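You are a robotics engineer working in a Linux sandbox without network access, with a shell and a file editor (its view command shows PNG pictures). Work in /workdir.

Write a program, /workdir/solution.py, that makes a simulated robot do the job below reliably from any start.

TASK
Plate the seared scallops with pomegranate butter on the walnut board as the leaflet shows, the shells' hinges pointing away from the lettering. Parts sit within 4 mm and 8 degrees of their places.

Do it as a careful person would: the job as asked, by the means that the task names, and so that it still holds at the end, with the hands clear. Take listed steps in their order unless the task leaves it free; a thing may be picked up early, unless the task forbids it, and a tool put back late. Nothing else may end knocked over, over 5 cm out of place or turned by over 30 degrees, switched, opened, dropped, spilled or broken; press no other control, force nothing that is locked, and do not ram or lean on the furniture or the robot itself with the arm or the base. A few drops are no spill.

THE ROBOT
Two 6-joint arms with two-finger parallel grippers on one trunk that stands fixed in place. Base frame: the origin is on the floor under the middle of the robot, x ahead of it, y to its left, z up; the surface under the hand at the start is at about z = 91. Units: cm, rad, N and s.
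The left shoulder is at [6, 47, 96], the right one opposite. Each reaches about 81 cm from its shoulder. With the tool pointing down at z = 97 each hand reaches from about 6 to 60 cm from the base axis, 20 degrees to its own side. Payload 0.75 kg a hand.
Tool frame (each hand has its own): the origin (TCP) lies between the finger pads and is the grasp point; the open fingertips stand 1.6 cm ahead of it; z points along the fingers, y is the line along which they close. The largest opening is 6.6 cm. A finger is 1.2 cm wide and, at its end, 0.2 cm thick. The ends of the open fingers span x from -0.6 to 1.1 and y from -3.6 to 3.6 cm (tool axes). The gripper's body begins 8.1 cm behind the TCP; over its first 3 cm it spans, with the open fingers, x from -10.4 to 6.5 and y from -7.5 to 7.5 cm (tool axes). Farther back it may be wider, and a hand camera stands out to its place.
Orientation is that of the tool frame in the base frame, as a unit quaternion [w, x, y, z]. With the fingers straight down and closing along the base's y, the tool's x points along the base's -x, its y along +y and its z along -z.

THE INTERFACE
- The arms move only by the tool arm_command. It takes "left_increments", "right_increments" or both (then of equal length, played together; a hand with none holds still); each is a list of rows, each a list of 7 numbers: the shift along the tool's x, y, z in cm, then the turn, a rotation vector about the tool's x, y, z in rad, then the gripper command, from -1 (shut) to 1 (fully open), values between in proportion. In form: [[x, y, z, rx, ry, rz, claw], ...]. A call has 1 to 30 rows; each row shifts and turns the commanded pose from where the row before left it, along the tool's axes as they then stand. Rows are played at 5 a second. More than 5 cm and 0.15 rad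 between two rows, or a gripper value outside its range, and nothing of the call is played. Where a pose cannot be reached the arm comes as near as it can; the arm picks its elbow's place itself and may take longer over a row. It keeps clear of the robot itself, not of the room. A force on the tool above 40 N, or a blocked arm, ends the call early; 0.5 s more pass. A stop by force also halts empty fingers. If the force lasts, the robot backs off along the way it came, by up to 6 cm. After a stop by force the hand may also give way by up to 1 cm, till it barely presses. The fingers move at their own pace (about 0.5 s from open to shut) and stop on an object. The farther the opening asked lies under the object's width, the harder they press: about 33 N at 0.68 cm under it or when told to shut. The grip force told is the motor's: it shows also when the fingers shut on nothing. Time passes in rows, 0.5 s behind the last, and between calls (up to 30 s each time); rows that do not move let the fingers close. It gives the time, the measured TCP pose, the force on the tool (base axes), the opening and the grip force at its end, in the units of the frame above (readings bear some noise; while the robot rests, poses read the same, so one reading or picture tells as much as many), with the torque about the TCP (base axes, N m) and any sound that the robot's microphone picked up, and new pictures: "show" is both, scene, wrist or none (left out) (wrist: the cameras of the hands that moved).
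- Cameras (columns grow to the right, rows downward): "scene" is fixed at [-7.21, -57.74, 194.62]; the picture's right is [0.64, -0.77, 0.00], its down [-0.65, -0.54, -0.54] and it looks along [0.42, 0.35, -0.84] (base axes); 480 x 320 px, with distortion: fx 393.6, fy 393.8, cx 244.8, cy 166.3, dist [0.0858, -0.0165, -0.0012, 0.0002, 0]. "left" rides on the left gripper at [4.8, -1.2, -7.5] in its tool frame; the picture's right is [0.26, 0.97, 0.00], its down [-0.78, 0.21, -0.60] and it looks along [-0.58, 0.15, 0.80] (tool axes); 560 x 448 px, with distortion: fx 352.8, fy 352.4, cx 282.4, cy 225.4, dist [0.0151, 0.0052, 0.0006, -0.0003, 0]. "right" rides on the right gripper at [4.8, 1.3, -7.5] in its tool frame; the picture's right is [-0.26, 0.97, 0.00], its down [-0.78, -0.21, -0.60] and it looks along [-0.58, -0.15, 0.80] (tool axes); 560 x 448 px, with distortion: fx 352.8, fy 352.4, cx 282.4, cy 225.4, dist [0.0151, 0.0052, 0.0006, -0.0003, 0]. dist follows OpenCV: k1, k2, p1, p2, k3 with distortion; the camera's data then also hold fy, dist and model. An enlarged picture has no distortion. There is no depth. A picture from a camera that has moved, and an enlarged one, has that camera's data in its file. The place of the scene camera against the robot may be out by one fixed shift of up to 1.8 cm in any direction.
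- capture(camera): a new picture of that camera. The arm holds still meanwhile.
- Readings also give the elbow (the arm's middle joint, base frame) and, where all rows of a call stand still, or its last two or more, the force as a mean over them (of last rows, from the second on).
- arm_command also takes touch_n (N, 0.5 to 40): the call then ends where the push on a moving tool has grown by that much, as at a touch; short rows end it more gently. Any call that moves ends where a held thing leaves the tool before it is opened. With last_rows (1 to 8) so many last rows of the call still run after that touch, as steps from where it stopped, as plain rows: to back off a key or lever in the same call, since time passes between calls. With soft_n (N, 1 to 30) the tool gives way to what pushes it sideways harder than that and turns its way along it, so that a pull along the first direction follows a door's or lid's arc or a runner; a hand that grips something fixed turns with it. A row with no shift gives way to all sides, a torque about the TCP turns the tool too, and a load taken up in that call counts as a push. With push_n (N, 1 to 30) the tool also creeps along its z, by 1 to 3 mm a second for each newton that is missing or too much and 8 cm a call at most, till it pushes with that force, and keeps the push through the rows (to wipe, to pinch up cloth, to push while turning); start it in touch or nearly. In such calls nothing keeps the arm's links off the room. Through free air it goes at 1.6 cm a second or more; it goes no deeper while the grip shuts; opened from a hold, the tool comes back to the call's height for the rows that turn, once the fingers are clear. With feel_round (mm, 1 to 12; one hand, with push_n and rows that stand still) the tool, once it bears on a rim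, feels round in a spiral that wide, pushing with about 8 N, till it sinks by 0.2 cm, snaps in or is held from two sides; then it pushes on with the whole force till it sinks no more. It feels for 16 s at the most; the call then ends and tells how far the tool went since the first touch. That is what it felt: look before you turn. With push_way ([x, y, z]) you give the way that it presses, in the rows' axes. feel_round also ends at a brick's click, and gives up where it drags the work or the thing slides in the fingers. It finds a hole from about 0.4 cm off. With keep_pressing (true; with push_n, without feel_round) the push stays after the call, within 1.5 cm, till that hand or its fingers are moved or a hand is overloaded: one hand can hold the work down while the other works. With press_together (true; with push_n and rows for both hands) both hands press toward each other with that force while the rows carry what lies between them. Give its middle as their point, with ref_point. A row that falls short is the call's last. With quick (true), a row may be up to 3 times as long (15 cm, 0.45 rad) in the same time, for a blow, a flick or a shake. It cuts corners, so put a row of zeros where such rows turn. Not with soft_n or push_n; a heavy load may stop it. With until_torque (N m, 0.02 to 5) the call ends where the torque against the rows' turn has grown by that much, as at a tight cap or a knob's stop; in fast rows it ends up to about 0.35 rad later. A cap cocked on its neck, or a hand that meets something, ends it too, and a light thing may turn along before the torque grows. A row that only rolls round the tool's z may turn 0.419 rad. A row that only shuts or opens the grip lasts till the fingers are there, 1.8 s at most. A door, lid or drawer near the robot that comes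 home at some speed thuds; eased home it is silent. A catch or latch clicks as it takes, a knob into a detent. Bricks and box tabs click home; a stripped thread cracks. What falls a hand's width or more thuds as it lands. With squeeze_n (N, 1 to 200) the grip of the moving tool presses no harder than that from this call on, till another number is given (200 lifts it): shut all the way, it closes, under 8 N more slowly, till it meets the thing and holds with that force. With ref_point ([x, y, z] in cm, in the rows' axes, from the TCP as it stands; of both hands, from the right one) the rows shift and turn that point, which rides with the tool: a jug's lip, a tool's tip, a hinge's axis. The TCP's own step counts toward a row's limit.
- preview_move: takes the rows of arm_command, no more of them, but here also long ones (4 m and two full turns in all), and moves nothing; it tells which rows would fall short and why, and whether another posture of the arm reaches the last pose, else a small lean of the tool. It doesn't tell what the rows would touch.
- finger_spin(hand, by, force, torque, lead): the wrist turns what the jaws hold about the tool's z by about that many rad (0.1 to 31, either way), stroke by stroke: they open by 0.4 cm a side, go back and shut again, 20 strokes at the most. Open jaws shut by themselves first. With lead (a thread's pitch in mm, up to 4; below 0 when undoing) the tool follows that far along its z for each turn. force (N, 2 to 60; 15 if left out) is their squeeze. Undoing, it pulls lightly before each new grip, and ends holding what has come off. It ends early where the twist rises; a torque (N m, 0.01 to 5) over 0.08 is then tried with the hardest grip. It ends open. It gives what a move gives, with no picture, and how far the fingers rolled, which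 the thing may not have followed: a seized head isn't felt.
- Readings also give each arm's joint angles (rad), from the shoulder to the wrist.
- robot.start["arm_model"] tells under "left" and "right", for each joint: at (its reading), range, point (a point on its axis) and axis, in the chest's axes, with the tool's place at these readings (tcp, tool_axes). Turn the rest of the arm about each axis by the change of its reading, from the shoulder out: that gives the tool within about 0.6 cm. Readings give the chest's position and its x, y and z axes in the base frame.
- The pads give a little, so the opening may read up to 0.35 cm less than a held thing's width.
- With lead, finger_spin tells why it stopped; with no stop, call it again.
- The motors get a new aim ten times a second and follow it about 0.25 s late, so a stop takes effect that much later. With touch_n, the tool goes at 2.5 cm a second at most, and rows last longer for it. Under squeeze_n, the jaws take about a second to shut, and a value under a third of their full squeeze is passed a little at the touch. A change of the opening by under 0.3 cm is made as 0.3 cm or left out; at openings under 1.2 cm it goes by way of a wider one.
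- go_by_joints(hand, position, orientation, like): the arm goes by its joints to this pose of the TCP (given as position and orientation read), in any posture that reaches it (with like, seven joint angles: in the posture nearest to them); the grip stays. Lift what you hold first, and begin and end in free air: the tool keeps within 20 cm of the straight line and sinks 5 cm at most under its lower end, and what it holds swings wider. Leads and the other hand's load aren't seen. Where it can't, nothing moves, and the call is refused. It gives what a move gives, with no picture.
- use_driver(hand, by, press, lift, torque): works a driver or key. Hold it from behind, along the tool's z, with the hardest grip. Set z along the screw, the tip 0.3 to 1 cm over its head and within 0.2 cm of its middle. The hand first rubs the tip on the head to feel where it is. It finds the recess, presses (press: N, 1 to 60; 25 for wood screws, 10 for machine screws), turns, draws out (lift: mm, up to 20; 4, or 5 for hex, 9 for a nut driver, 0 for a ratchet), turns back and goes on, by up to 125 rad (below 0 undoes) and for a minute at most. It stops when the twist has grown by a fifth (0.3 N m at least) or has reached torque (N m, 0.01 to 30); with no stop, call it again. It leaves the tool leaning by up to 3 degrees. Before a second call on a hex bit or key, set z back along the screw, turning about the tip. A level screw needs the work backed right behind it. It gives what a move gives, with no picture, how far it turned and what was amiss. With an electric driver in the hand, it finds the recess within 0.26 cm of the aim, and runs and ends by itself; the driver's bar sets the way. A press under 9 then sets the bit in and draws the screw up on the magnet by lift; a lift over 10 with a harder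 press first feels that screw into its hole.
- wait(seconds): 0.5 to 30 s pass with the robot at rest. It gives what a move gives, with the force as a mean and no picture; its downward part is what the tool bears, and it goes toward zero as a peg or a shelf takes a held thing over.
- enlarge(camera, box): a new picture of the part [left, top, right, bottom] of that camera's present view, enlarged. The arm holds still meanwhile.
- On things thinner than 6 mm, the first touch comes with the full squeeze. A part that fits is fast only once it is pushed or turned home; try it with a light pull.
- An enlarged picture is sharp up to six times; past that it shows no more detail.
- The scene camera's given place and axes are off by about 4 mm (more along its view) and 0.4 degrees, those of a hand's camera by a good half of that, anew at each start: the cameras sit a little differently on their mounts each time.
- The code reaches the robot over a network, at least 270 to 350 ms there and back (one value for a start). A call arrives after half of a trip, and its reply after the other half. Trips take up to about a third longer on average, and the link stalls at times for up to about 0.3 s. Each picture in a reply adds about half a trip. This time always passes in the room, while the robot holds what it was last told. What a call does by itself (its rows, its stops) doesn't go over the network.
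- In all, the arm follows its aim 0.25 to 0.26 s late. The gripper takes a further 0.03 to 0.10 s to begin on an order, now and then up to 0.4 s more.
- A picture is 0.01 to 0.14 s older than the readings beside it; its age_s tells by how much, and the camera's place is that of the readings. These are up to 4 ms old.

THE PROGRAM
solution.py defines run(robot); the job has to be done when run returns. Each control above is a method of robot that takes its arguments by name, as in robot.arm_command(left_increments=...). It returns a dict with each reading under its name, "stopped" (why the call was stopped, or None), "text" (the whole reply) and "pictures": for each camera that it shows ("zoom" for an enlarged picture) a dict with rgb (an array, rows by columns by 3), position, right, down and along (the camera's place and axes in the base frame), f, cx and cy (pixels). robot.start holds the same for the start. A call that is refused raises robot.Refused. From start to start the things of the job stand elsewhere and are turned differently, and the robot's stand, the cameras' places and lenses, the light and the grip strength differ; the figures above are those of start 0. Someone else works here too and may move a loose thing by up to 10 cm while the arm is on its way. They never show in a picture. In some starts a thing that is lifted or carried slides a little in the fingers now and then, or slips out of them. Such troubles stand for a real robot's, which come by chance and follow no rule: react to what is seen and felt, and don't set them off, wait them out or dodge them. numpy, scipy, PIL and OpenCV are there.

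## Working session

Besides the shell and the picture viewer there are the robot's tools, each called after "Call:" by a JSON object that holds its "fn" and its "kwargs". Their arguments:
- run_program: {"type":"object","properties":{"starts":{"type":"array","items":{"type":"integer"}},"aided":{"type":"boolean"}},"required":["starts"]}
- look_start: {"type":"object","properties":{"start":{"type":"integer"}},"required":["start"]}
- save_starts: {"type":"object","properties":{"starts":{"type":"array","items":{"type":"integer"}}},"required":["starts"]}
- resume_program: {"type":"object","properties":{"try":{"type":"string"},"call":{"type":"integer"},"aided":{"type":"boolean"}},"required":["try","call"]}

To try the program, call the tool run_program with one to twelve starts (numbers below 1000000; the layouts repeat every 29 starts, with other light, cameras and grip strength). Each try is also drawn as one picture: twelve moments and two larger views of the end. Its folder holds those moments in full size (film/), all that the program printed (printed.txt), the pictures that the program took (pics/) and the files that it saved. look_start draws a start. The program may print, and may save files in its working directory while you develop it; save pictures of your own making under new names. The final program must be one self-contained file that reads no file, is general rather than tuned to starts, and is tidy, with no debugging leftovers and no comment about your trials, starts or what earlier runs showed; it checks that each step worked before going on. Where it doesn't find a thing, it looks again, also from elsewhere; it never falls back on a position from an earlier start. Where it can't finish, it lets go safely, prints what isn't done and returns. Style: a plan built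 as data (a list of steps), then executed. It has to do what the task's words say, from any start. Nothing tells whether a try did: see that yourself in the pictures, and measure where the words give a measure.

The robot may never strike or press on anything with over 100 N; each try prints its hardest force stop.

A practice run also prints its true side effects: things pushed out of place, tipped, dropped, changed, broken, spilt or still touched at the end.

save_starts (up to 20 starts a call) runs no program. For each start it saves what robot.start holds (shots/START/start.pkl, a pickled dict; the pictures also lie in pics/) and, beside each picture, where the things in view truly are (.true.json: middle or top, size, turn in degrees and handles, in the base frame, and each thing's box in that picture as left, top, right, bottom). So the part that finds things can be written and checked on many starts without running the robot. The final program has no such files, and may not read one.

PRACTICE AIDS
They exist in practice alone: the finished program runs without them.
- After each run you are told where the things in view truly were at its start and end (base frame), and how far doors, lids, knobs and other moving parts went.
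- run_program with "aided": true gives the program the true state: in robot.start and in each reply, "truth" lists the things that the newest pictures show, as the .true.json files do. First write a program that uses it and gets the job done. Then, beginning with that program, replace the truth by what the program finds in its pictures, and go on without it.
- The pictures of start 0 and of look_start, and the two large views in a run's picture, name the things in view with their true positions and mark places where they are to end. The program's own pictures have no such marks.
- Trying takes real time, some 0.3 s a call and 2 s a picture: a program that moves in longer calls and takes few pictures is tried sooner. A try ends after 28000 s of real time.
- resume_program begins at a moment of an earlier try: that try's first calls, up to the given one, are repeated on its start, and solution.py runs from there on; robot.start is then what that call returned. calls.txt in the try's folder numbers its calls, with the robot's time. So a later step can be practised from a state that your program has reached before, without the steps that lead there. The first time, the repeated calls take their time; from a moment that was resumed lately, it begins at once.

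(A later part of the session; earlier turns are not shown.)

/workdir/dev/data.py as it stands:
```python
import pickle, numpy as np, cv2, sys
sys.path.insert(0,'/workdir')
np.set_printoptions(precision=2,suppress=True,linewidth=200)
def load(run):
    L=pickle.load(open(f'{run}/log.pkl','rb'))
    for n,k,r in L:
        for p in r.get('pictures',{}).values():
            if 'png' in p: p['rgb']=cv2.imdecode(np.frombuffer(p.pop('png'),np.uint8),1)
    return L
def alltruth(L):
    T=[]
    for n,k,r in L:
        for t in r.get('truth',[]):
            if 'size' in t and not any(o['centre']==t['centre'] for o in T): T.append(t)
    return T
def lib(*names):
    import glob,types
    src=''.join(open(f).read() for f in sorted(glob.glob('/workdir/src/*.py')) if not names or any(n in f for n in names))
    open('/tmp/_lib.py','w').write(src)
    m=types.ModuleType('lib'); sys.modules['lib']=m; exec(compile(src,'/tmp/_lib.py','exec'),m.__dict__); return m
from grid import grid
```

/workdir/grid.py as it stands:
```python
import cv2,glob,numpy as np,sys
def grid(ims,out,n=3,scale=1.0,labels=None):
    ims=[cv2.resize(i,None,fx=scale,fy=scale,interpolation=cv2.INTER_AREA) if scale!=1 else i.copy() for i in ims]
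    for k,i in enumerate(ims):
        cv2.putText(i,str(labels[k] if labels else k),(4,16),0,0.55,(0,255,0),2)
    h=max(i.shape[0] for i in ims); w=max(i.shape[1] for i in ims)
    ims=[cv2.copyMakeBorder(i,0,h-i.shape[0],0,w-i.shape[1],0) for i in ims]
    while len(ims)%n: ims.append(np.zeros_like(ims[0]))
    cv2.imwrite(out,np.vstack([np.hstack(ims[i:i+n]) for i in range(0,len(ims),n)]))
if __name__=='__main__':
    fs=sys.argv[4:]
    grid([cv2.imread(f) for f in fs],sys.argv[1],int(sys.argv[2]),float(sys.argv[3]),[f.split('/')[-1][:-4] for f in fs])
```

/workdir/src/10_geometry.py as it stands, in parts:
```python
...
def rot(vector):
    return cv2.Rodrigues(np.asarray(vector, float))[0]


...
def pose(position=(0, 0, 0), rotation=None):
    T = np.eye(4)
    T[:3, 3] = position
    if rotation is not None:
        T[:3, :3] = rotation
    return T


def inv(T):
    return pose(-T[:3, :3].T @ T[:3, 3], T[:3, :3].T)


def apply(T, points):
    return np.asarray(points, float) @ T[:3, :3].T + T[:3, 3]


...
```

View /workdir/view/a.png

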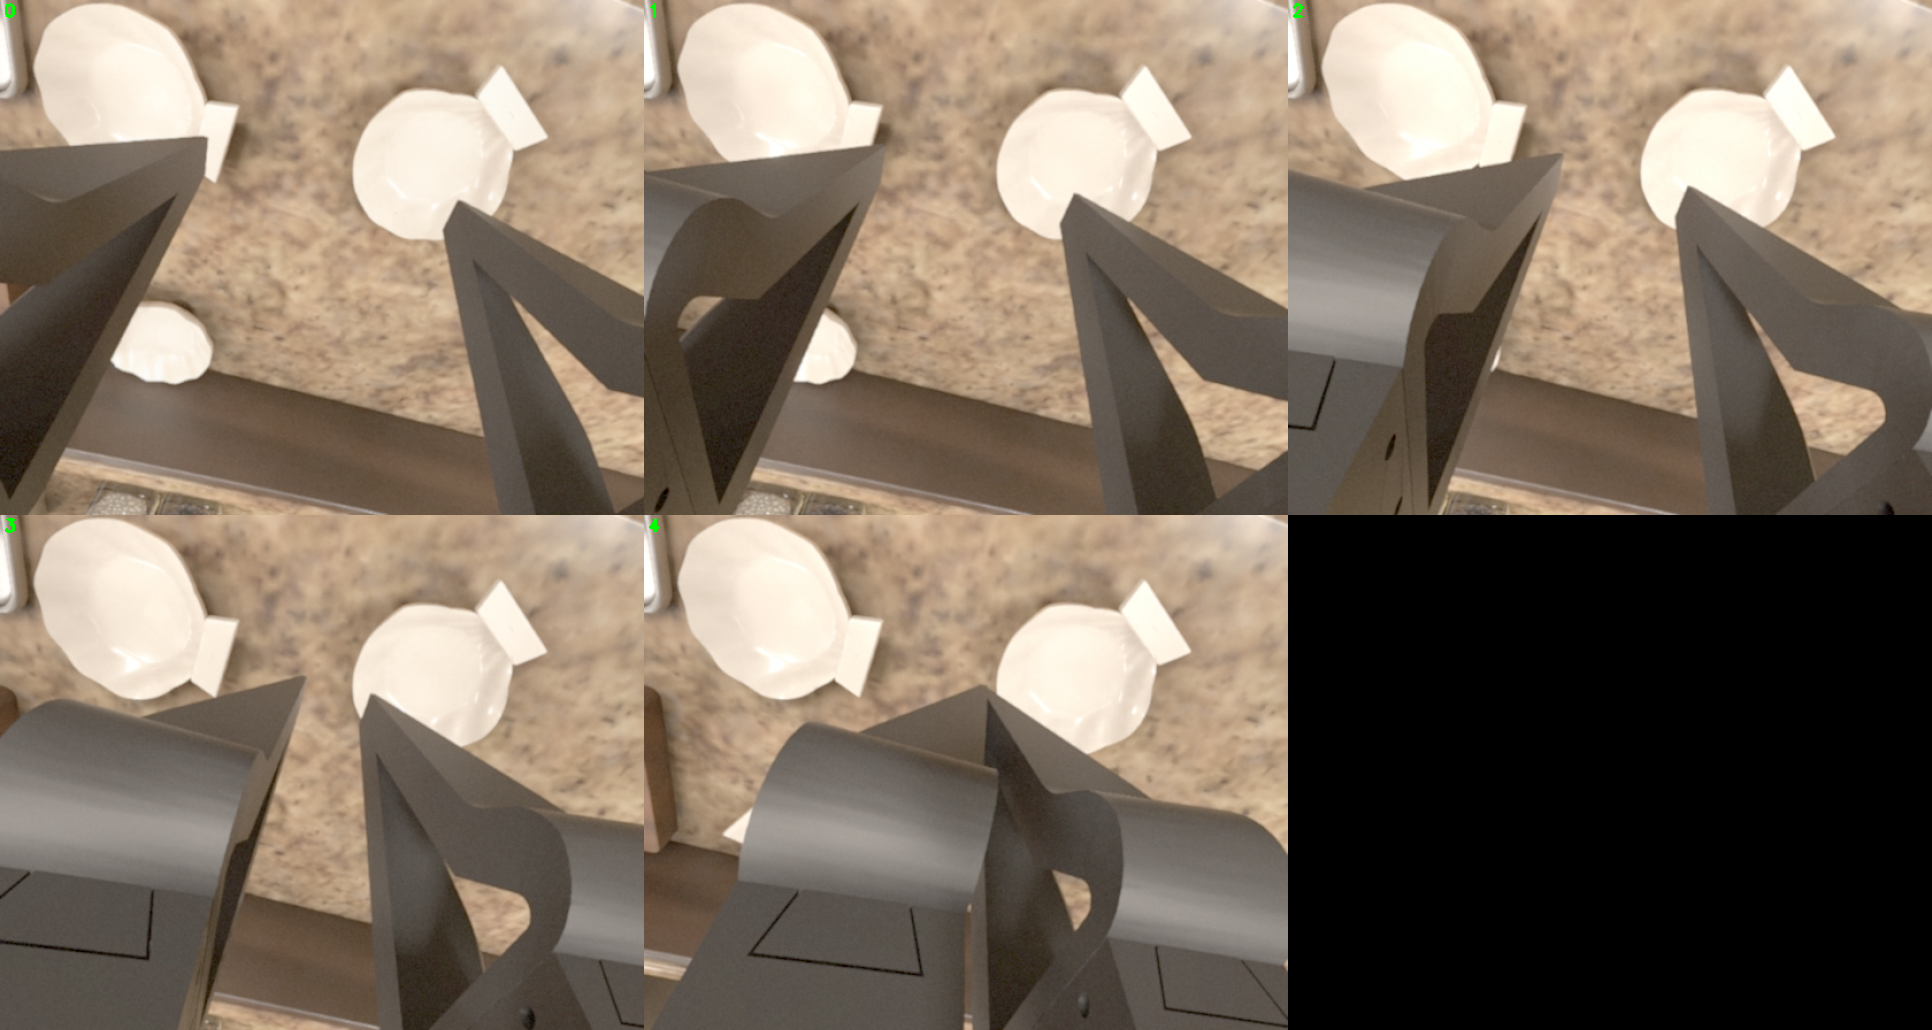

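```bash
cd /workdir && cat > /tmp/a.py <<'E'
import sys; sys.path.insert(0,'/workdir/dev')
from data import *
import glob
S=lib('10_')
from scipy.spatial.transform import Rotation as Ro
# mean mount over all logs
for h in ('left','right'):
    M=[]
    for run in sorted(glob.glob('runs/009_*')):
        L=pickle.load(open(run+'/log.pkl','rb')); m=[]
        for n,k,r in L[1:]:
            if h in r['pictures']:
                p=r['pictures'][h]; q=r[h+'_orientation']
                T=S.pose(r[h+'_position'],Ro.from_quat([*q[1:],q[0]]).as_matrix())
                C=S.pose(p['position'],np.array([p['right'],p['down'],p['along']]).T)
                m.append(S.inv(T)@C)
        m=np.array(m); print(run,h,m[:,:3,3].mean(0).round(3).tolist(),m[:,:3,3].std(0).round(3).tolist(),p['f'],p['cx'],p['position'].tolist(),p['right'].tolist()); M+=list(m)
    M=np.array(M); print(np.round(M.mean(0),4).tolist())
    if h=='left': mount=M.mean(0)
L=load('runs/010_start9'); p=L[18][2]['pictures']['left']
K=np.array([[p['f'],0,p['cx']],[0,p['fy'],p['cy']],[0,0,1]]); W=[6.57,4.98,3.27,1.67,0]
P={'+tipA':[(460,200),(430,193),(401,186),(371,178),(342,170)],'+tipB':[(444,230),(416,224),(388,217),(360,210)],'+apex':[(473,260),(441,252),(408,244),(376,236)],
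'+kink':[None,(578,314),(524,302),(466,288),(401,278)],'+holekink':[(609,388),(562,378),(506,367),(455,358)],
'-tipA':[(206,136),(239,145),(274,153),(306,161),(338,170)],'-kink':[(55,203),(127,218),(203,230),(268,243)],'-bulge':[None,(85,198),(180,218),(263,238),(353,256)],
'-bulgeout':[None,None,None,(62,186),(165,207)],'-hole':[(47,284),(115,298),(187,313),(247,326)],'-apex':[(178,193),(217,200),(254,211)],'-base':[(10,497),(77,507),(141,514)],
'-step':[None,None,(116,367),(212,381),(325,394)],'-tipB':[(208,166),(238,174)]}
for n,ps in P.items():
    A=[];b=[];sg=1 if n[0]=='+' else -1
    for w,u in zip(W,ps):
        if u is None: continue
        x=cv2.undistortPoints(np.array([[u]],float)/1.15,K,np.array(p['dist']))[0,0]; d=mount[:3,:3]@[*x,1]; d/=np.linalg.norm(d)
        o=mount[:3,3]-[0,sg*w/2,0]; N=np.eye(3)-np.outer(d,d); A.append(N); b.append(N@o)
    X,res,*_=np.linalg.lstsq(np.vstack(A),np.concatenate(b),rcond=None); print(n,X,np.sqrt(res))
E
python3 /tmp/a.py
```

```text
runs/009_start1 left [4.815, -1.294, -7.471] [0.028, 0.039, 0.017] 352.8 282.4 [31.2, 4.65, 108.31] [0.6916, 0.7199, -0.0589]
runs/009_start12 left [4.754, -1.172, -7.461] [0.067, 0.041, 0.02] 352.8 282.4 [42.37, 26.64, 106.29] [0.7937, 0.6, -0.1007]
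runs/009_start18 left [4.843, -1.296, -7.453] [0.036, 0.063, 0.021] 352.8 282.4 [31.65, 19.34, 104.14] [0.9809, 0.1302, -0.1448]
runs/009_start21 left [4.753, -1.346, -7.455] [0.051, 0.031, 0.019] 352.8 282.4 [17.78, 18.05, 107.39] [-0.0154, 0.9983, -0.0563]
runs/009_start23 left [4.802, -1.23, -7.469] [0.039, 0.039, 0.02] 352.8 282.4 [45.21, 24.2, 106.61] [-0.9962, 0.0457, -0.075]
runs/009_start27 left [4.718, -1.277, -7.461] [0.047, 0.054, 0.022] 352.8 282.4 [30.31, 4.7, 105.77] [0.7003, 0.71, -0.073]
[[0.2553, -0.7761, -0.5766, 4.7809], [0.9669, 0.205, 0.1522, -1.2692], [0.0001, -0.5963, 0.8027, -7.4618], [0.0, 0.0, 0.0, 1.0]]
runs/009_start1 right [4.762, 1.297, -7.497] [0.038, 0.029, 0.019] 352.8 282.4 [32.42, -12.53, 105.58] [-0.6027, 0.794, 0.0798]
runs/009_start12 right [4.73, 1.233, -7.49] [0.034, 0.047, 0.02] 352.8 282.4 [29.51, -12.99, 105.9] [-0.6333, 0.7679, 0.0963]
runs/009_start18 right [4.754, 1.304, -7.488] [0.052, 0.032, 0.016] 352.8 282.4 [24.4, -20.16, 106.58] [-0.9198, 0.3772, 0.1076]
runs/009_start21 right [4.814, 1.287, -7.501] [0.027, 0.05, 0.013] 352.8 282.4 [28.78, -3.45, 107.65] [-0.7224, 0.6887, 0.0611]
runs/009_start23 right [4.745, 1.274, -7.485] [0.027, 0.023, 0.021] 352.8 282.4 [30.91, 0.8, 105.44] [-0.7366, 0.6654, 0.1211]
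runs/009_start27 right [4.807, 1.252, -7.505] [0.033, 0.035, 0.016] 352.8 282.4 [21.09, -9.51, 105.36] [-0.7928, 0.6017, 0.0976]
[[-0.2569, -0.7758, -0.5763, 4.7686], [0.9664, -0.2062, -0.1532, 1.2744], [0.0, -0.5963, 0.8028, -7.4945], [0.0, 0.0, 0.0, 1.0]]
+tipA [0.67 0.24 2.21] [0.06]
+tipB [-0.28  0.21  2.13] [0.03]
+apex [0.09 0.34 0.34] [0.04]
+kink [ 1.98  0.46 -3.58] [0.05]
+holekink [ 0.94  0.77 -3.77] [0.03]
-tipA [0.74 0.15 2.08] [0.02]
-kink [ 1.83 -0.39 -3.31] [0.06]
-bulge [ 2.56 -0.42 -4.22] [0.05]
-bulgeout [ 2.72 -2.17 -4.33] [0.01]
-hole [ 0.81 -0.42 -3.69] [0.06]
-apex [0.04 0.01 0.42] [0.05]
-base [-1.79 -0.48 -5.02] [0.05]
-step [ 1.98 -0.55 -5.46] [0.07]
-tipB [-0.29  0.16  2.61] [0.02]
```

```bash
cd /workdir && ls start0/pics shots/0/pics runs/010_start9 runs/010_start9/film; cat shots/0/pics/*scene.true.json | head -c 2500
```

```text
runs/010_start9:
calls.txt
film
film.png
log.pkl
pics
printed.txt
solution.py

runs/010_start9/film:
00_0s.png
01_5s.png
02_20s.png
03_27s.png
04_35s.png
05_40s.png
06_55s.png
07_61s.png
08_66s.png
09_73s.png
10_84s.png
11_85s.png

shots/0/pics:
000_left.json
000_left.png
000_left.true.json
000_right.json
000_right.png
000_right.true.json
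000_scene.json
000_scene.png
000_scene.true.json

start0/pics:
000_left.json
000_left.png
000_right.json
000_right.png
000_scene.json
000_scene.png
{"time_s": 0.0, "things": [{"name": "walnut serving board", "centre": [48.7, 5.3, 92.0], "size": [38.0, 11.5, 2.0], "yaw": -87.0, "tilt": 0, "foot_top_z": [91.0, 93.0], "box": [162, 86, 266, 153]}, {"name": "shell dish", "centre": [51.9, 35.9, 92.2], "size": [7.3, 7.9, 2.4], "yaw": -80.0, "tilt": 0, "foot_top_z": [91.0, 93.4]}, {"name": "seared king scallop", "centre": [33.7, 20.2, 92.7], "size": [3.9, 3.8, 2.6], "yaw": -87.0, "tilt": 0, "foot_top_z": [91.4, 94.0], "box": [139, 118, 152, 132]}, {"name": "pomegranate butter pat", "centre": [33.2, -14.0, 92.0], "size": [2.4, 2.4, 1.2], "yaw": -77.0, "tilt": 22, "foot_top_z": [90.9, 93.1]}, {"name": "shell dish", "centre": [36.7, 37.3, 92.2], "size": [7.3, 7.9, 2.4], "yaw": -83.0, "tilt": 0, "foot_top_z": [91.0, 93.4], "box": [106, 86, 124, 103]}, {"name": "seared king scallop", "centre": [34.0, 13.0, 92.7], "size": [3.9, 3.8, 2.6], "yaw": -17.0, "tilt": 0, "foot_top_z": [91.4, 94.0], "box": [155, 129, 168, 142]}, {"name": "pomegranate butter pat", "centre": [32.0, -7.6, 91.6], "size": [2.4, 2.4, 1.2], "yaw": -159.0, "tilt": 0, "foot_top_z": [91.0, 92.2], "box": [200, 173, 209, 181]}, {"name": "shell dish", "centre": [50.6, 55.4, 92.2], "size": [7.3, 7.9, 2.4], "yaw": 99.0, "tilt": 0, "foot_top_z": [91.0, 93.4], "box": [102, 41, 125, 55]}, {"name": "seared king scallop", "centre": [34.4, 5.9, 92.7], "size": [3.9, 3.8, 2.6], "yaw": 53.0, "tilt": 0, "foot_top_z": [91.4, 94.0], "box": [172, 140, 185, 154]}, {"name": "pomegranate butter pat", "centre": [44.4, -23.2, 91.6], "size": [2.4, 2.4, 1.2], "yaw": -120.0, "tilt": 0, "foot_top_z": [91.0, 92.2], "box": [265, 174, 273, 183]}, {"name":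 "pomegranate jelly cup", "centre": [50.3, -22.0, 92.8], "size": [4.4, 4.4, 3.7], "yaw": -106.0, "tilt": 0, "foot_top_z": [91.0, 94.7], "box": [272, 152, 286, 170]}, {"name": "lemon half", "centre": [35.2, -22.1, 92.5], "size": [4.7, 4.7, 3.0], "yaw": -179.0, "tilt": 0, "foot_top_z": [91.0, 94.0], "box": [244, 186, 255, 201]}, {"name": "steel resting tray", "centre": [34.0, 13.0, 91.4], "size": [23.0, 8.0, 0.9], "yaw": -87.0, "tilt": 0, "foot_top_z": [91.0, 91.9], "box": [129, 114, 196, 163]}, {"name": "butter slate", "centre": [36.6, -9.0, 91.3], "size": [17.0, 6.0, 0.7], "yaw": -85.0, "tilt": 0, "foot_top_z": [91.0, 91.7], "box": [191, 155, 246, 182]}, {"name": "leaflet", "centre": [43.5, -49.9, 104.3], "size": [42.0, 19.3, 26.5], "yaw": -89.0, "tilt": 0, "foot_top_z": [91.0, 117.5], "box": [263, 124, 474, 313]}, {"name": "meas
```

View /workdir/start0/pics/000_scene.png

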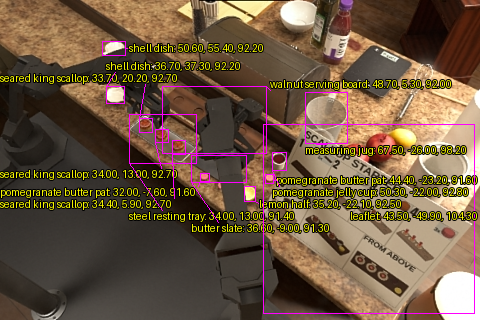

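```bash
cd /workdir && cat > dev/fing.py <<'E'
# fit the finger model to silhouettes of several starts
import sys; sys.path.insert(0,'/workdir/dev')
from data import *
import glob
from scipy.optimize import least_squares
S=lib('10_')
MOUNT={h:S.pose((4.78,s*1.27,-7.48),np.array([[-0.2561*s,-0.776,-0.5764],[0.9666,-0.2056*s,-0.1527*s],[0,-0.5963,0.8028]])) for h,s in(('left',-1),('right',1))}
def und(p):
    K=np.array([[p['f'],0,p['cx']],[0,p['fy'],p['cy']],[0,0,1]]); return cv2.undistort(p['rgb'],K,np.array(p['dist'])),K
items=[]
for run in sorted(glob.glob('runs/009_*')):
    L=load(run)
    for h in S.HANDS:
        V=[r for n,k,r in L[1:] if h in r['pictures']]
        im=np.mean([np.minimum(und(r['pictures'][h])[0].max(2),170) for r in V],0); items.append((run,h,np.mean([r[h+'_width'] for r in V]),im))
    K=und(V[0]['pictures'][h])[1]
L=load('runs/010_start9')
for n,k,r in L[18:30]:
    for h in r['pictures']: items.append(('9',h,r[h+'_width'],np.minimum(und(r['pictures'][h])[0].max(2),170).astype(float)))
pickle.dump((items,K,MOUNT),open('/tmp/fing.pkl','wb'))
grid([cv2.cvtColor((i[3]*1.5).astype(np.uint8),cv2.COLOR_GRAY2BGR) for i in items],'view/a.png',6,0.55)
E
python3 dev/fing.py
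```

```text
(no output)
```

View /workdir/view/a.png

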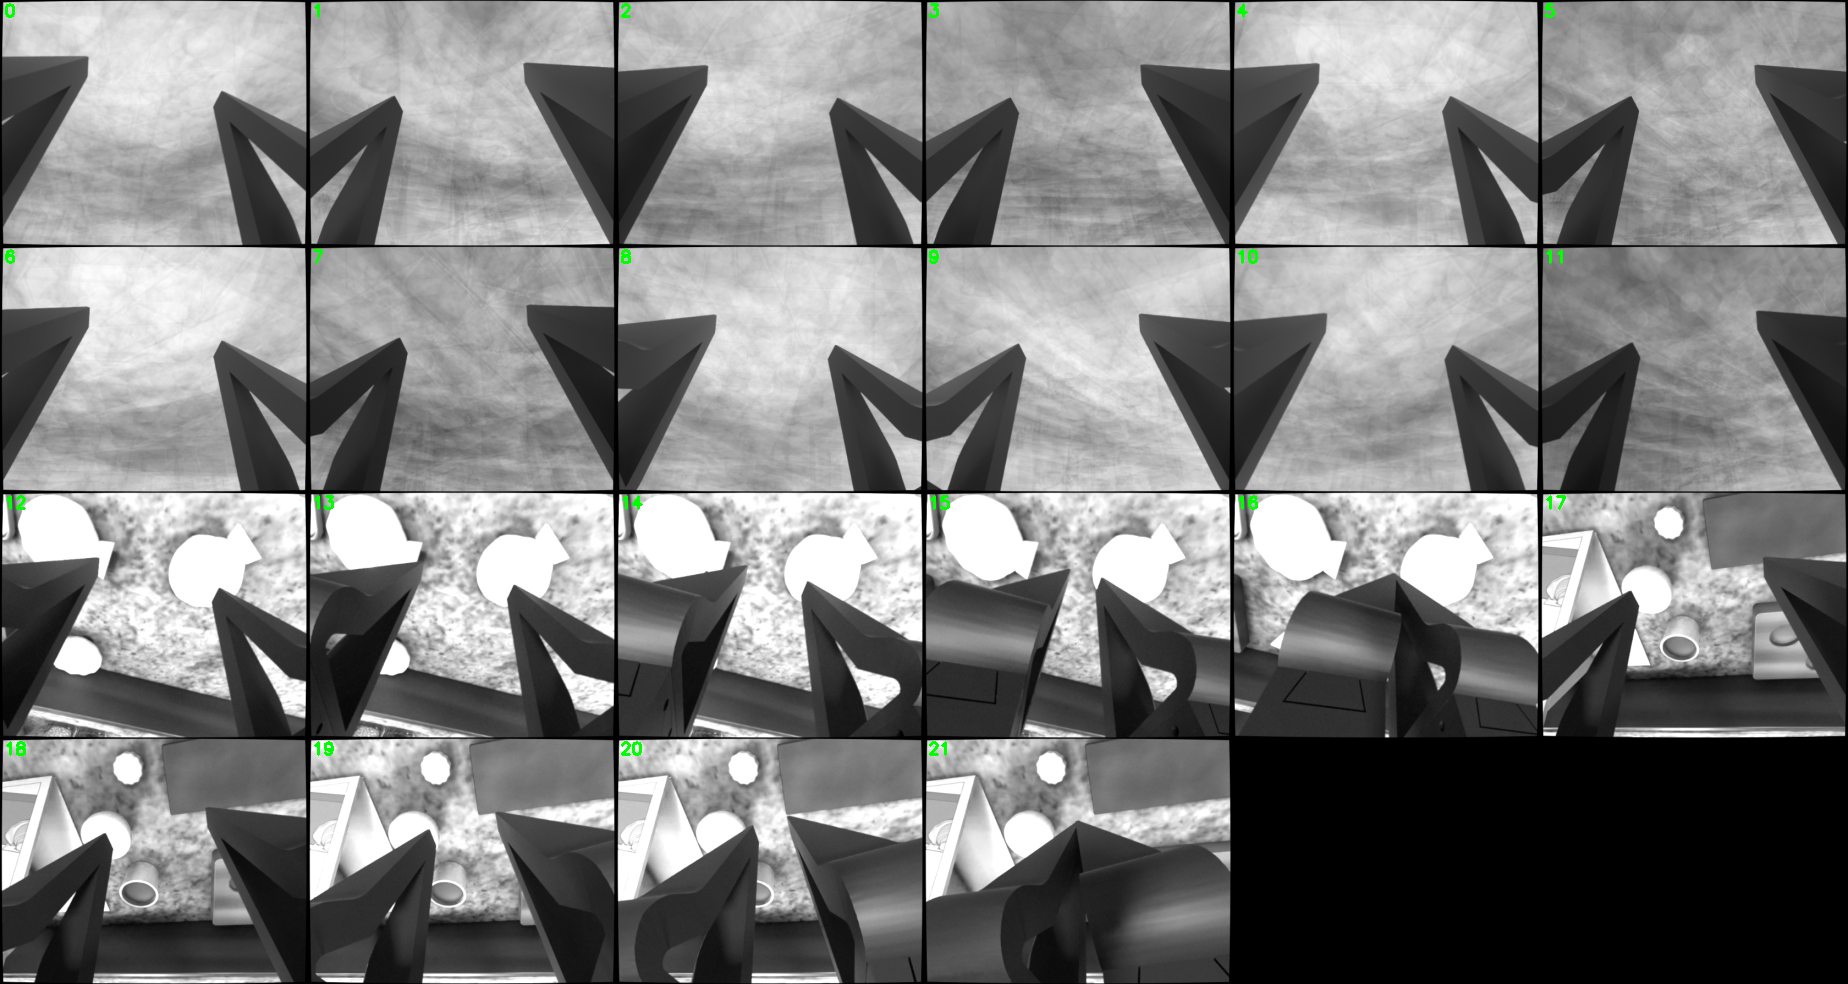

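```bash
cd /workdir && cat > dev/fing2.py <<'E'
import sys; sys.path.insert(0,'/workdir/dev')
from data import *
from scipy.optimize import least_squares
from scipy.ndimage import map_coordinates, gaussian_filter1d
S=lib('10_')
items,K,MOUNT=pickle.load(open('/tmp/fing.pkl','rb'))
keys=sorted({(i[0],i[1]) for i in items})
def verts(m):
    xa,xb,t,xo,yo,xi,yi=m
    return np.array([[xo,yo,-3.0],[xa,t,1.6],[xa,0,1.6],[xb,0,1.6],[xi,yi,-4.5]])
def proj(h,off,X):
    C=MOUNT[h].copy(); C[:3,3]+=off[:3]; C[:3,:3]=S.rot(off[3:])@C[:3,:3]; Y=S.apply(S.inv(C),X); return (Y/Y[:,2:])@K.T[:,:2]
def lines(m,w):
    v=verts(m); out=[]
    for s in(-1,1):
        u=(v+[0,w/2,0])*[1,s,1]
        out+=[(u[1],u[0],0.03,0.55,14),(u[2],u[3],0.25,0.75,6),(u[3],u[4],0.05,0.7,14)]
    return out
m0=np.array([0.6,-0.4,0.15,1.9,1.6,-1.7,0.3]); x=np.r_[m0,np.zeros(6*len(keys))]
for reach in(30,20,10,5,3,3):
    obs=[]
    for run,h,w,im in items:
        if w<3.0: continue
        k=keys.index((run,h)); off=x[7+6*k:13+6*k]
        for li,(a,b,t0,t1,n) in enumerate(lines(x[:7],w)):
            t=np.linspace(t0,t1,n); uv=proj(h,off,a+(b-a)*t[:,None]); d=uv[-1]-uv[0]; nr=np.array([d[1],-d[0]])/np.linalg.norm(d)
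            c=proj(h,off,np.array([[0,(w/2+.5)*(1 if li>2 else -1),-2.]]))[0]
            if nr@(uv[0]-c)<0: nr=-nr
            s=np.arange(-reach-3,reach+3.01,.25); P=uv[:,None]+s[None,:,None]*nr
            pr=map_coordinates(im,[P[...,1],P[...,0]],order=1,mode='nearest'); g=gaussian_filter1d(pr,4,axis=1,order=1)[:,12:-12]; j=g.argmax(1)
            ok=(g.max(1)>2.0)&(uv[:,0]>15)&(uv[:,0]<545)&(uv[:,1]<435)
            obs.append((k,h,w,li,t[ok],(uv+s[12:-12][j,None]*nr)[ok],nr))
    def f(x):
        r=[]
        for k,h,w,li,t,uv,nr in obs:
            a,b=lines(x[:7],w)[li][:2]; p=proj(h,x[7+6*k:13+6*k],np.array([a,a+(b-a)*.5])); d=p[1]-p[0]; n=np.array([d[1],-d[0]])/np.linalg.norm(d)
            e=(uv-p[0])@n; r.append(np.sign(e)*np.sqrt(np.log1p((e/(reach/4))**2))*reach/4/0.5)
        return np.concatenate(r+[(x[7:].reshape(-1,6)/[.22,.22,.22,.004,.004,.004]).ravel(),(x[:7]-m0)/1.0])
    r=least_squares(f,x,max_nfev=12); x=r.x; print(reach,x[:7],np.median(abs(r.fun))*.5)
for k,o in zip(keys,x[7:].reshape(-1,6)): print(k,o[:3],np.degrees(o[3:]))
print(x[7:].reshape(-1,6).mean(0))
ims=[]
for run,h,w,im in items:
    k=keys.index((run,h)); v=cv2.cvtColor((im*1.5).astype(np.uint8),cv2.COLOR_GRAY2BGR)
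    for a,b,*_ in lines(x[:7],w):
        p=proj(h,x[7+6*k:13+6*k],np.array([a,b])); cv2.line(v,tuple(p[0].round().astype(int)),tuple(p[1].round().astype(int)),(0,0,255),1)
    ims.append(v)
grid(ims[10:],'view/a.png',4,0.8)
pickle.dump((keys,x),open('/tmp/fing2.pkl','wb'))
E
time python3 dev/fing2.py
```

```text
30 [ 0.85 -0.11  0.35  1.82  2.18 -2.38  0.64] 0.18877618331776488
20 [ 0.83 -0.12  0.33  1.8   2.17 -2.35  0.62] 0.11629106530311757
10 [ 0.84 -0.12  0.3   1.82  2.11 -2.3   0.6 ] 0.04863781563215358
5 [ 0.84 -0.12  0.29  1.83  2.08 -2.28  0.59] 0.041446518682618304
3 [ 0.84 -0.12  0.28  1.83  2.09 -2.28  0.59] 0.028621023012672164
3 [ 0.84 -0.12  0.28  1.83  2.09 -2.27  0.59] 0.02017669230083127
('9', 'left') [ 0.17 -0.15 -0.55] [0.13 0.19 0.16]
('9', 'right') [-0.08 -0.14  0.3 ] [-0.05  0.25  0.1 ]
('runs/009_start1', 'left') [-0.41  0.14  0.19] [-0.22 -0.07 -0.14]
('runs/009_start1', 'right') [-0.14  0.1   0.1 ] [-0.13 -0.1  -0.07]
('runs/009_start12', 'left') [-0.04 -0.04  0.17] [-0.3   0.05 -0.02]
('runs/009_start12', 'right') [-0.1   0.13  0.2 ] [ 0.02 -0.04  0.03]
('runs/009_start18', 'left') [-0.05  0.19  0.19] [-0.2  -0.14  0.1 ]
('runs/009_start18', 'right') [ 0.1   0.15 -0.31] [0.21 0.   0.  ]
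('runs/009_start21', 'left') [-0.24  0.14  0.22] [0.14 0.03 0.02]
('runs/009_start21', 'right') [-0.16 -0.09 -0.2 ] [-0.02 -0.14  0.01]
('runs/009_start23', 'left') [ 0.35 -0.28 -0.51] [-0.02 -0.04 -0.15]
('runs/009_start23', 'right') [ 0.32  0.05 -0.48] [ 0.05  0.02 -0.18]
('runs/009_start27', 'left') [ 0.14 -0.12 -0.05] [-0.14  0.03 -0.11]
('runs/009_start27', 'right') [ 0.14  0.02 -0.26] [-0.1  -0.15  0.09]
[ 0.    0.01 -0.07 -0.   -0.   -0.  ]
real	0m21.642s
user	0m24.625s
sys	0m0.115s
```

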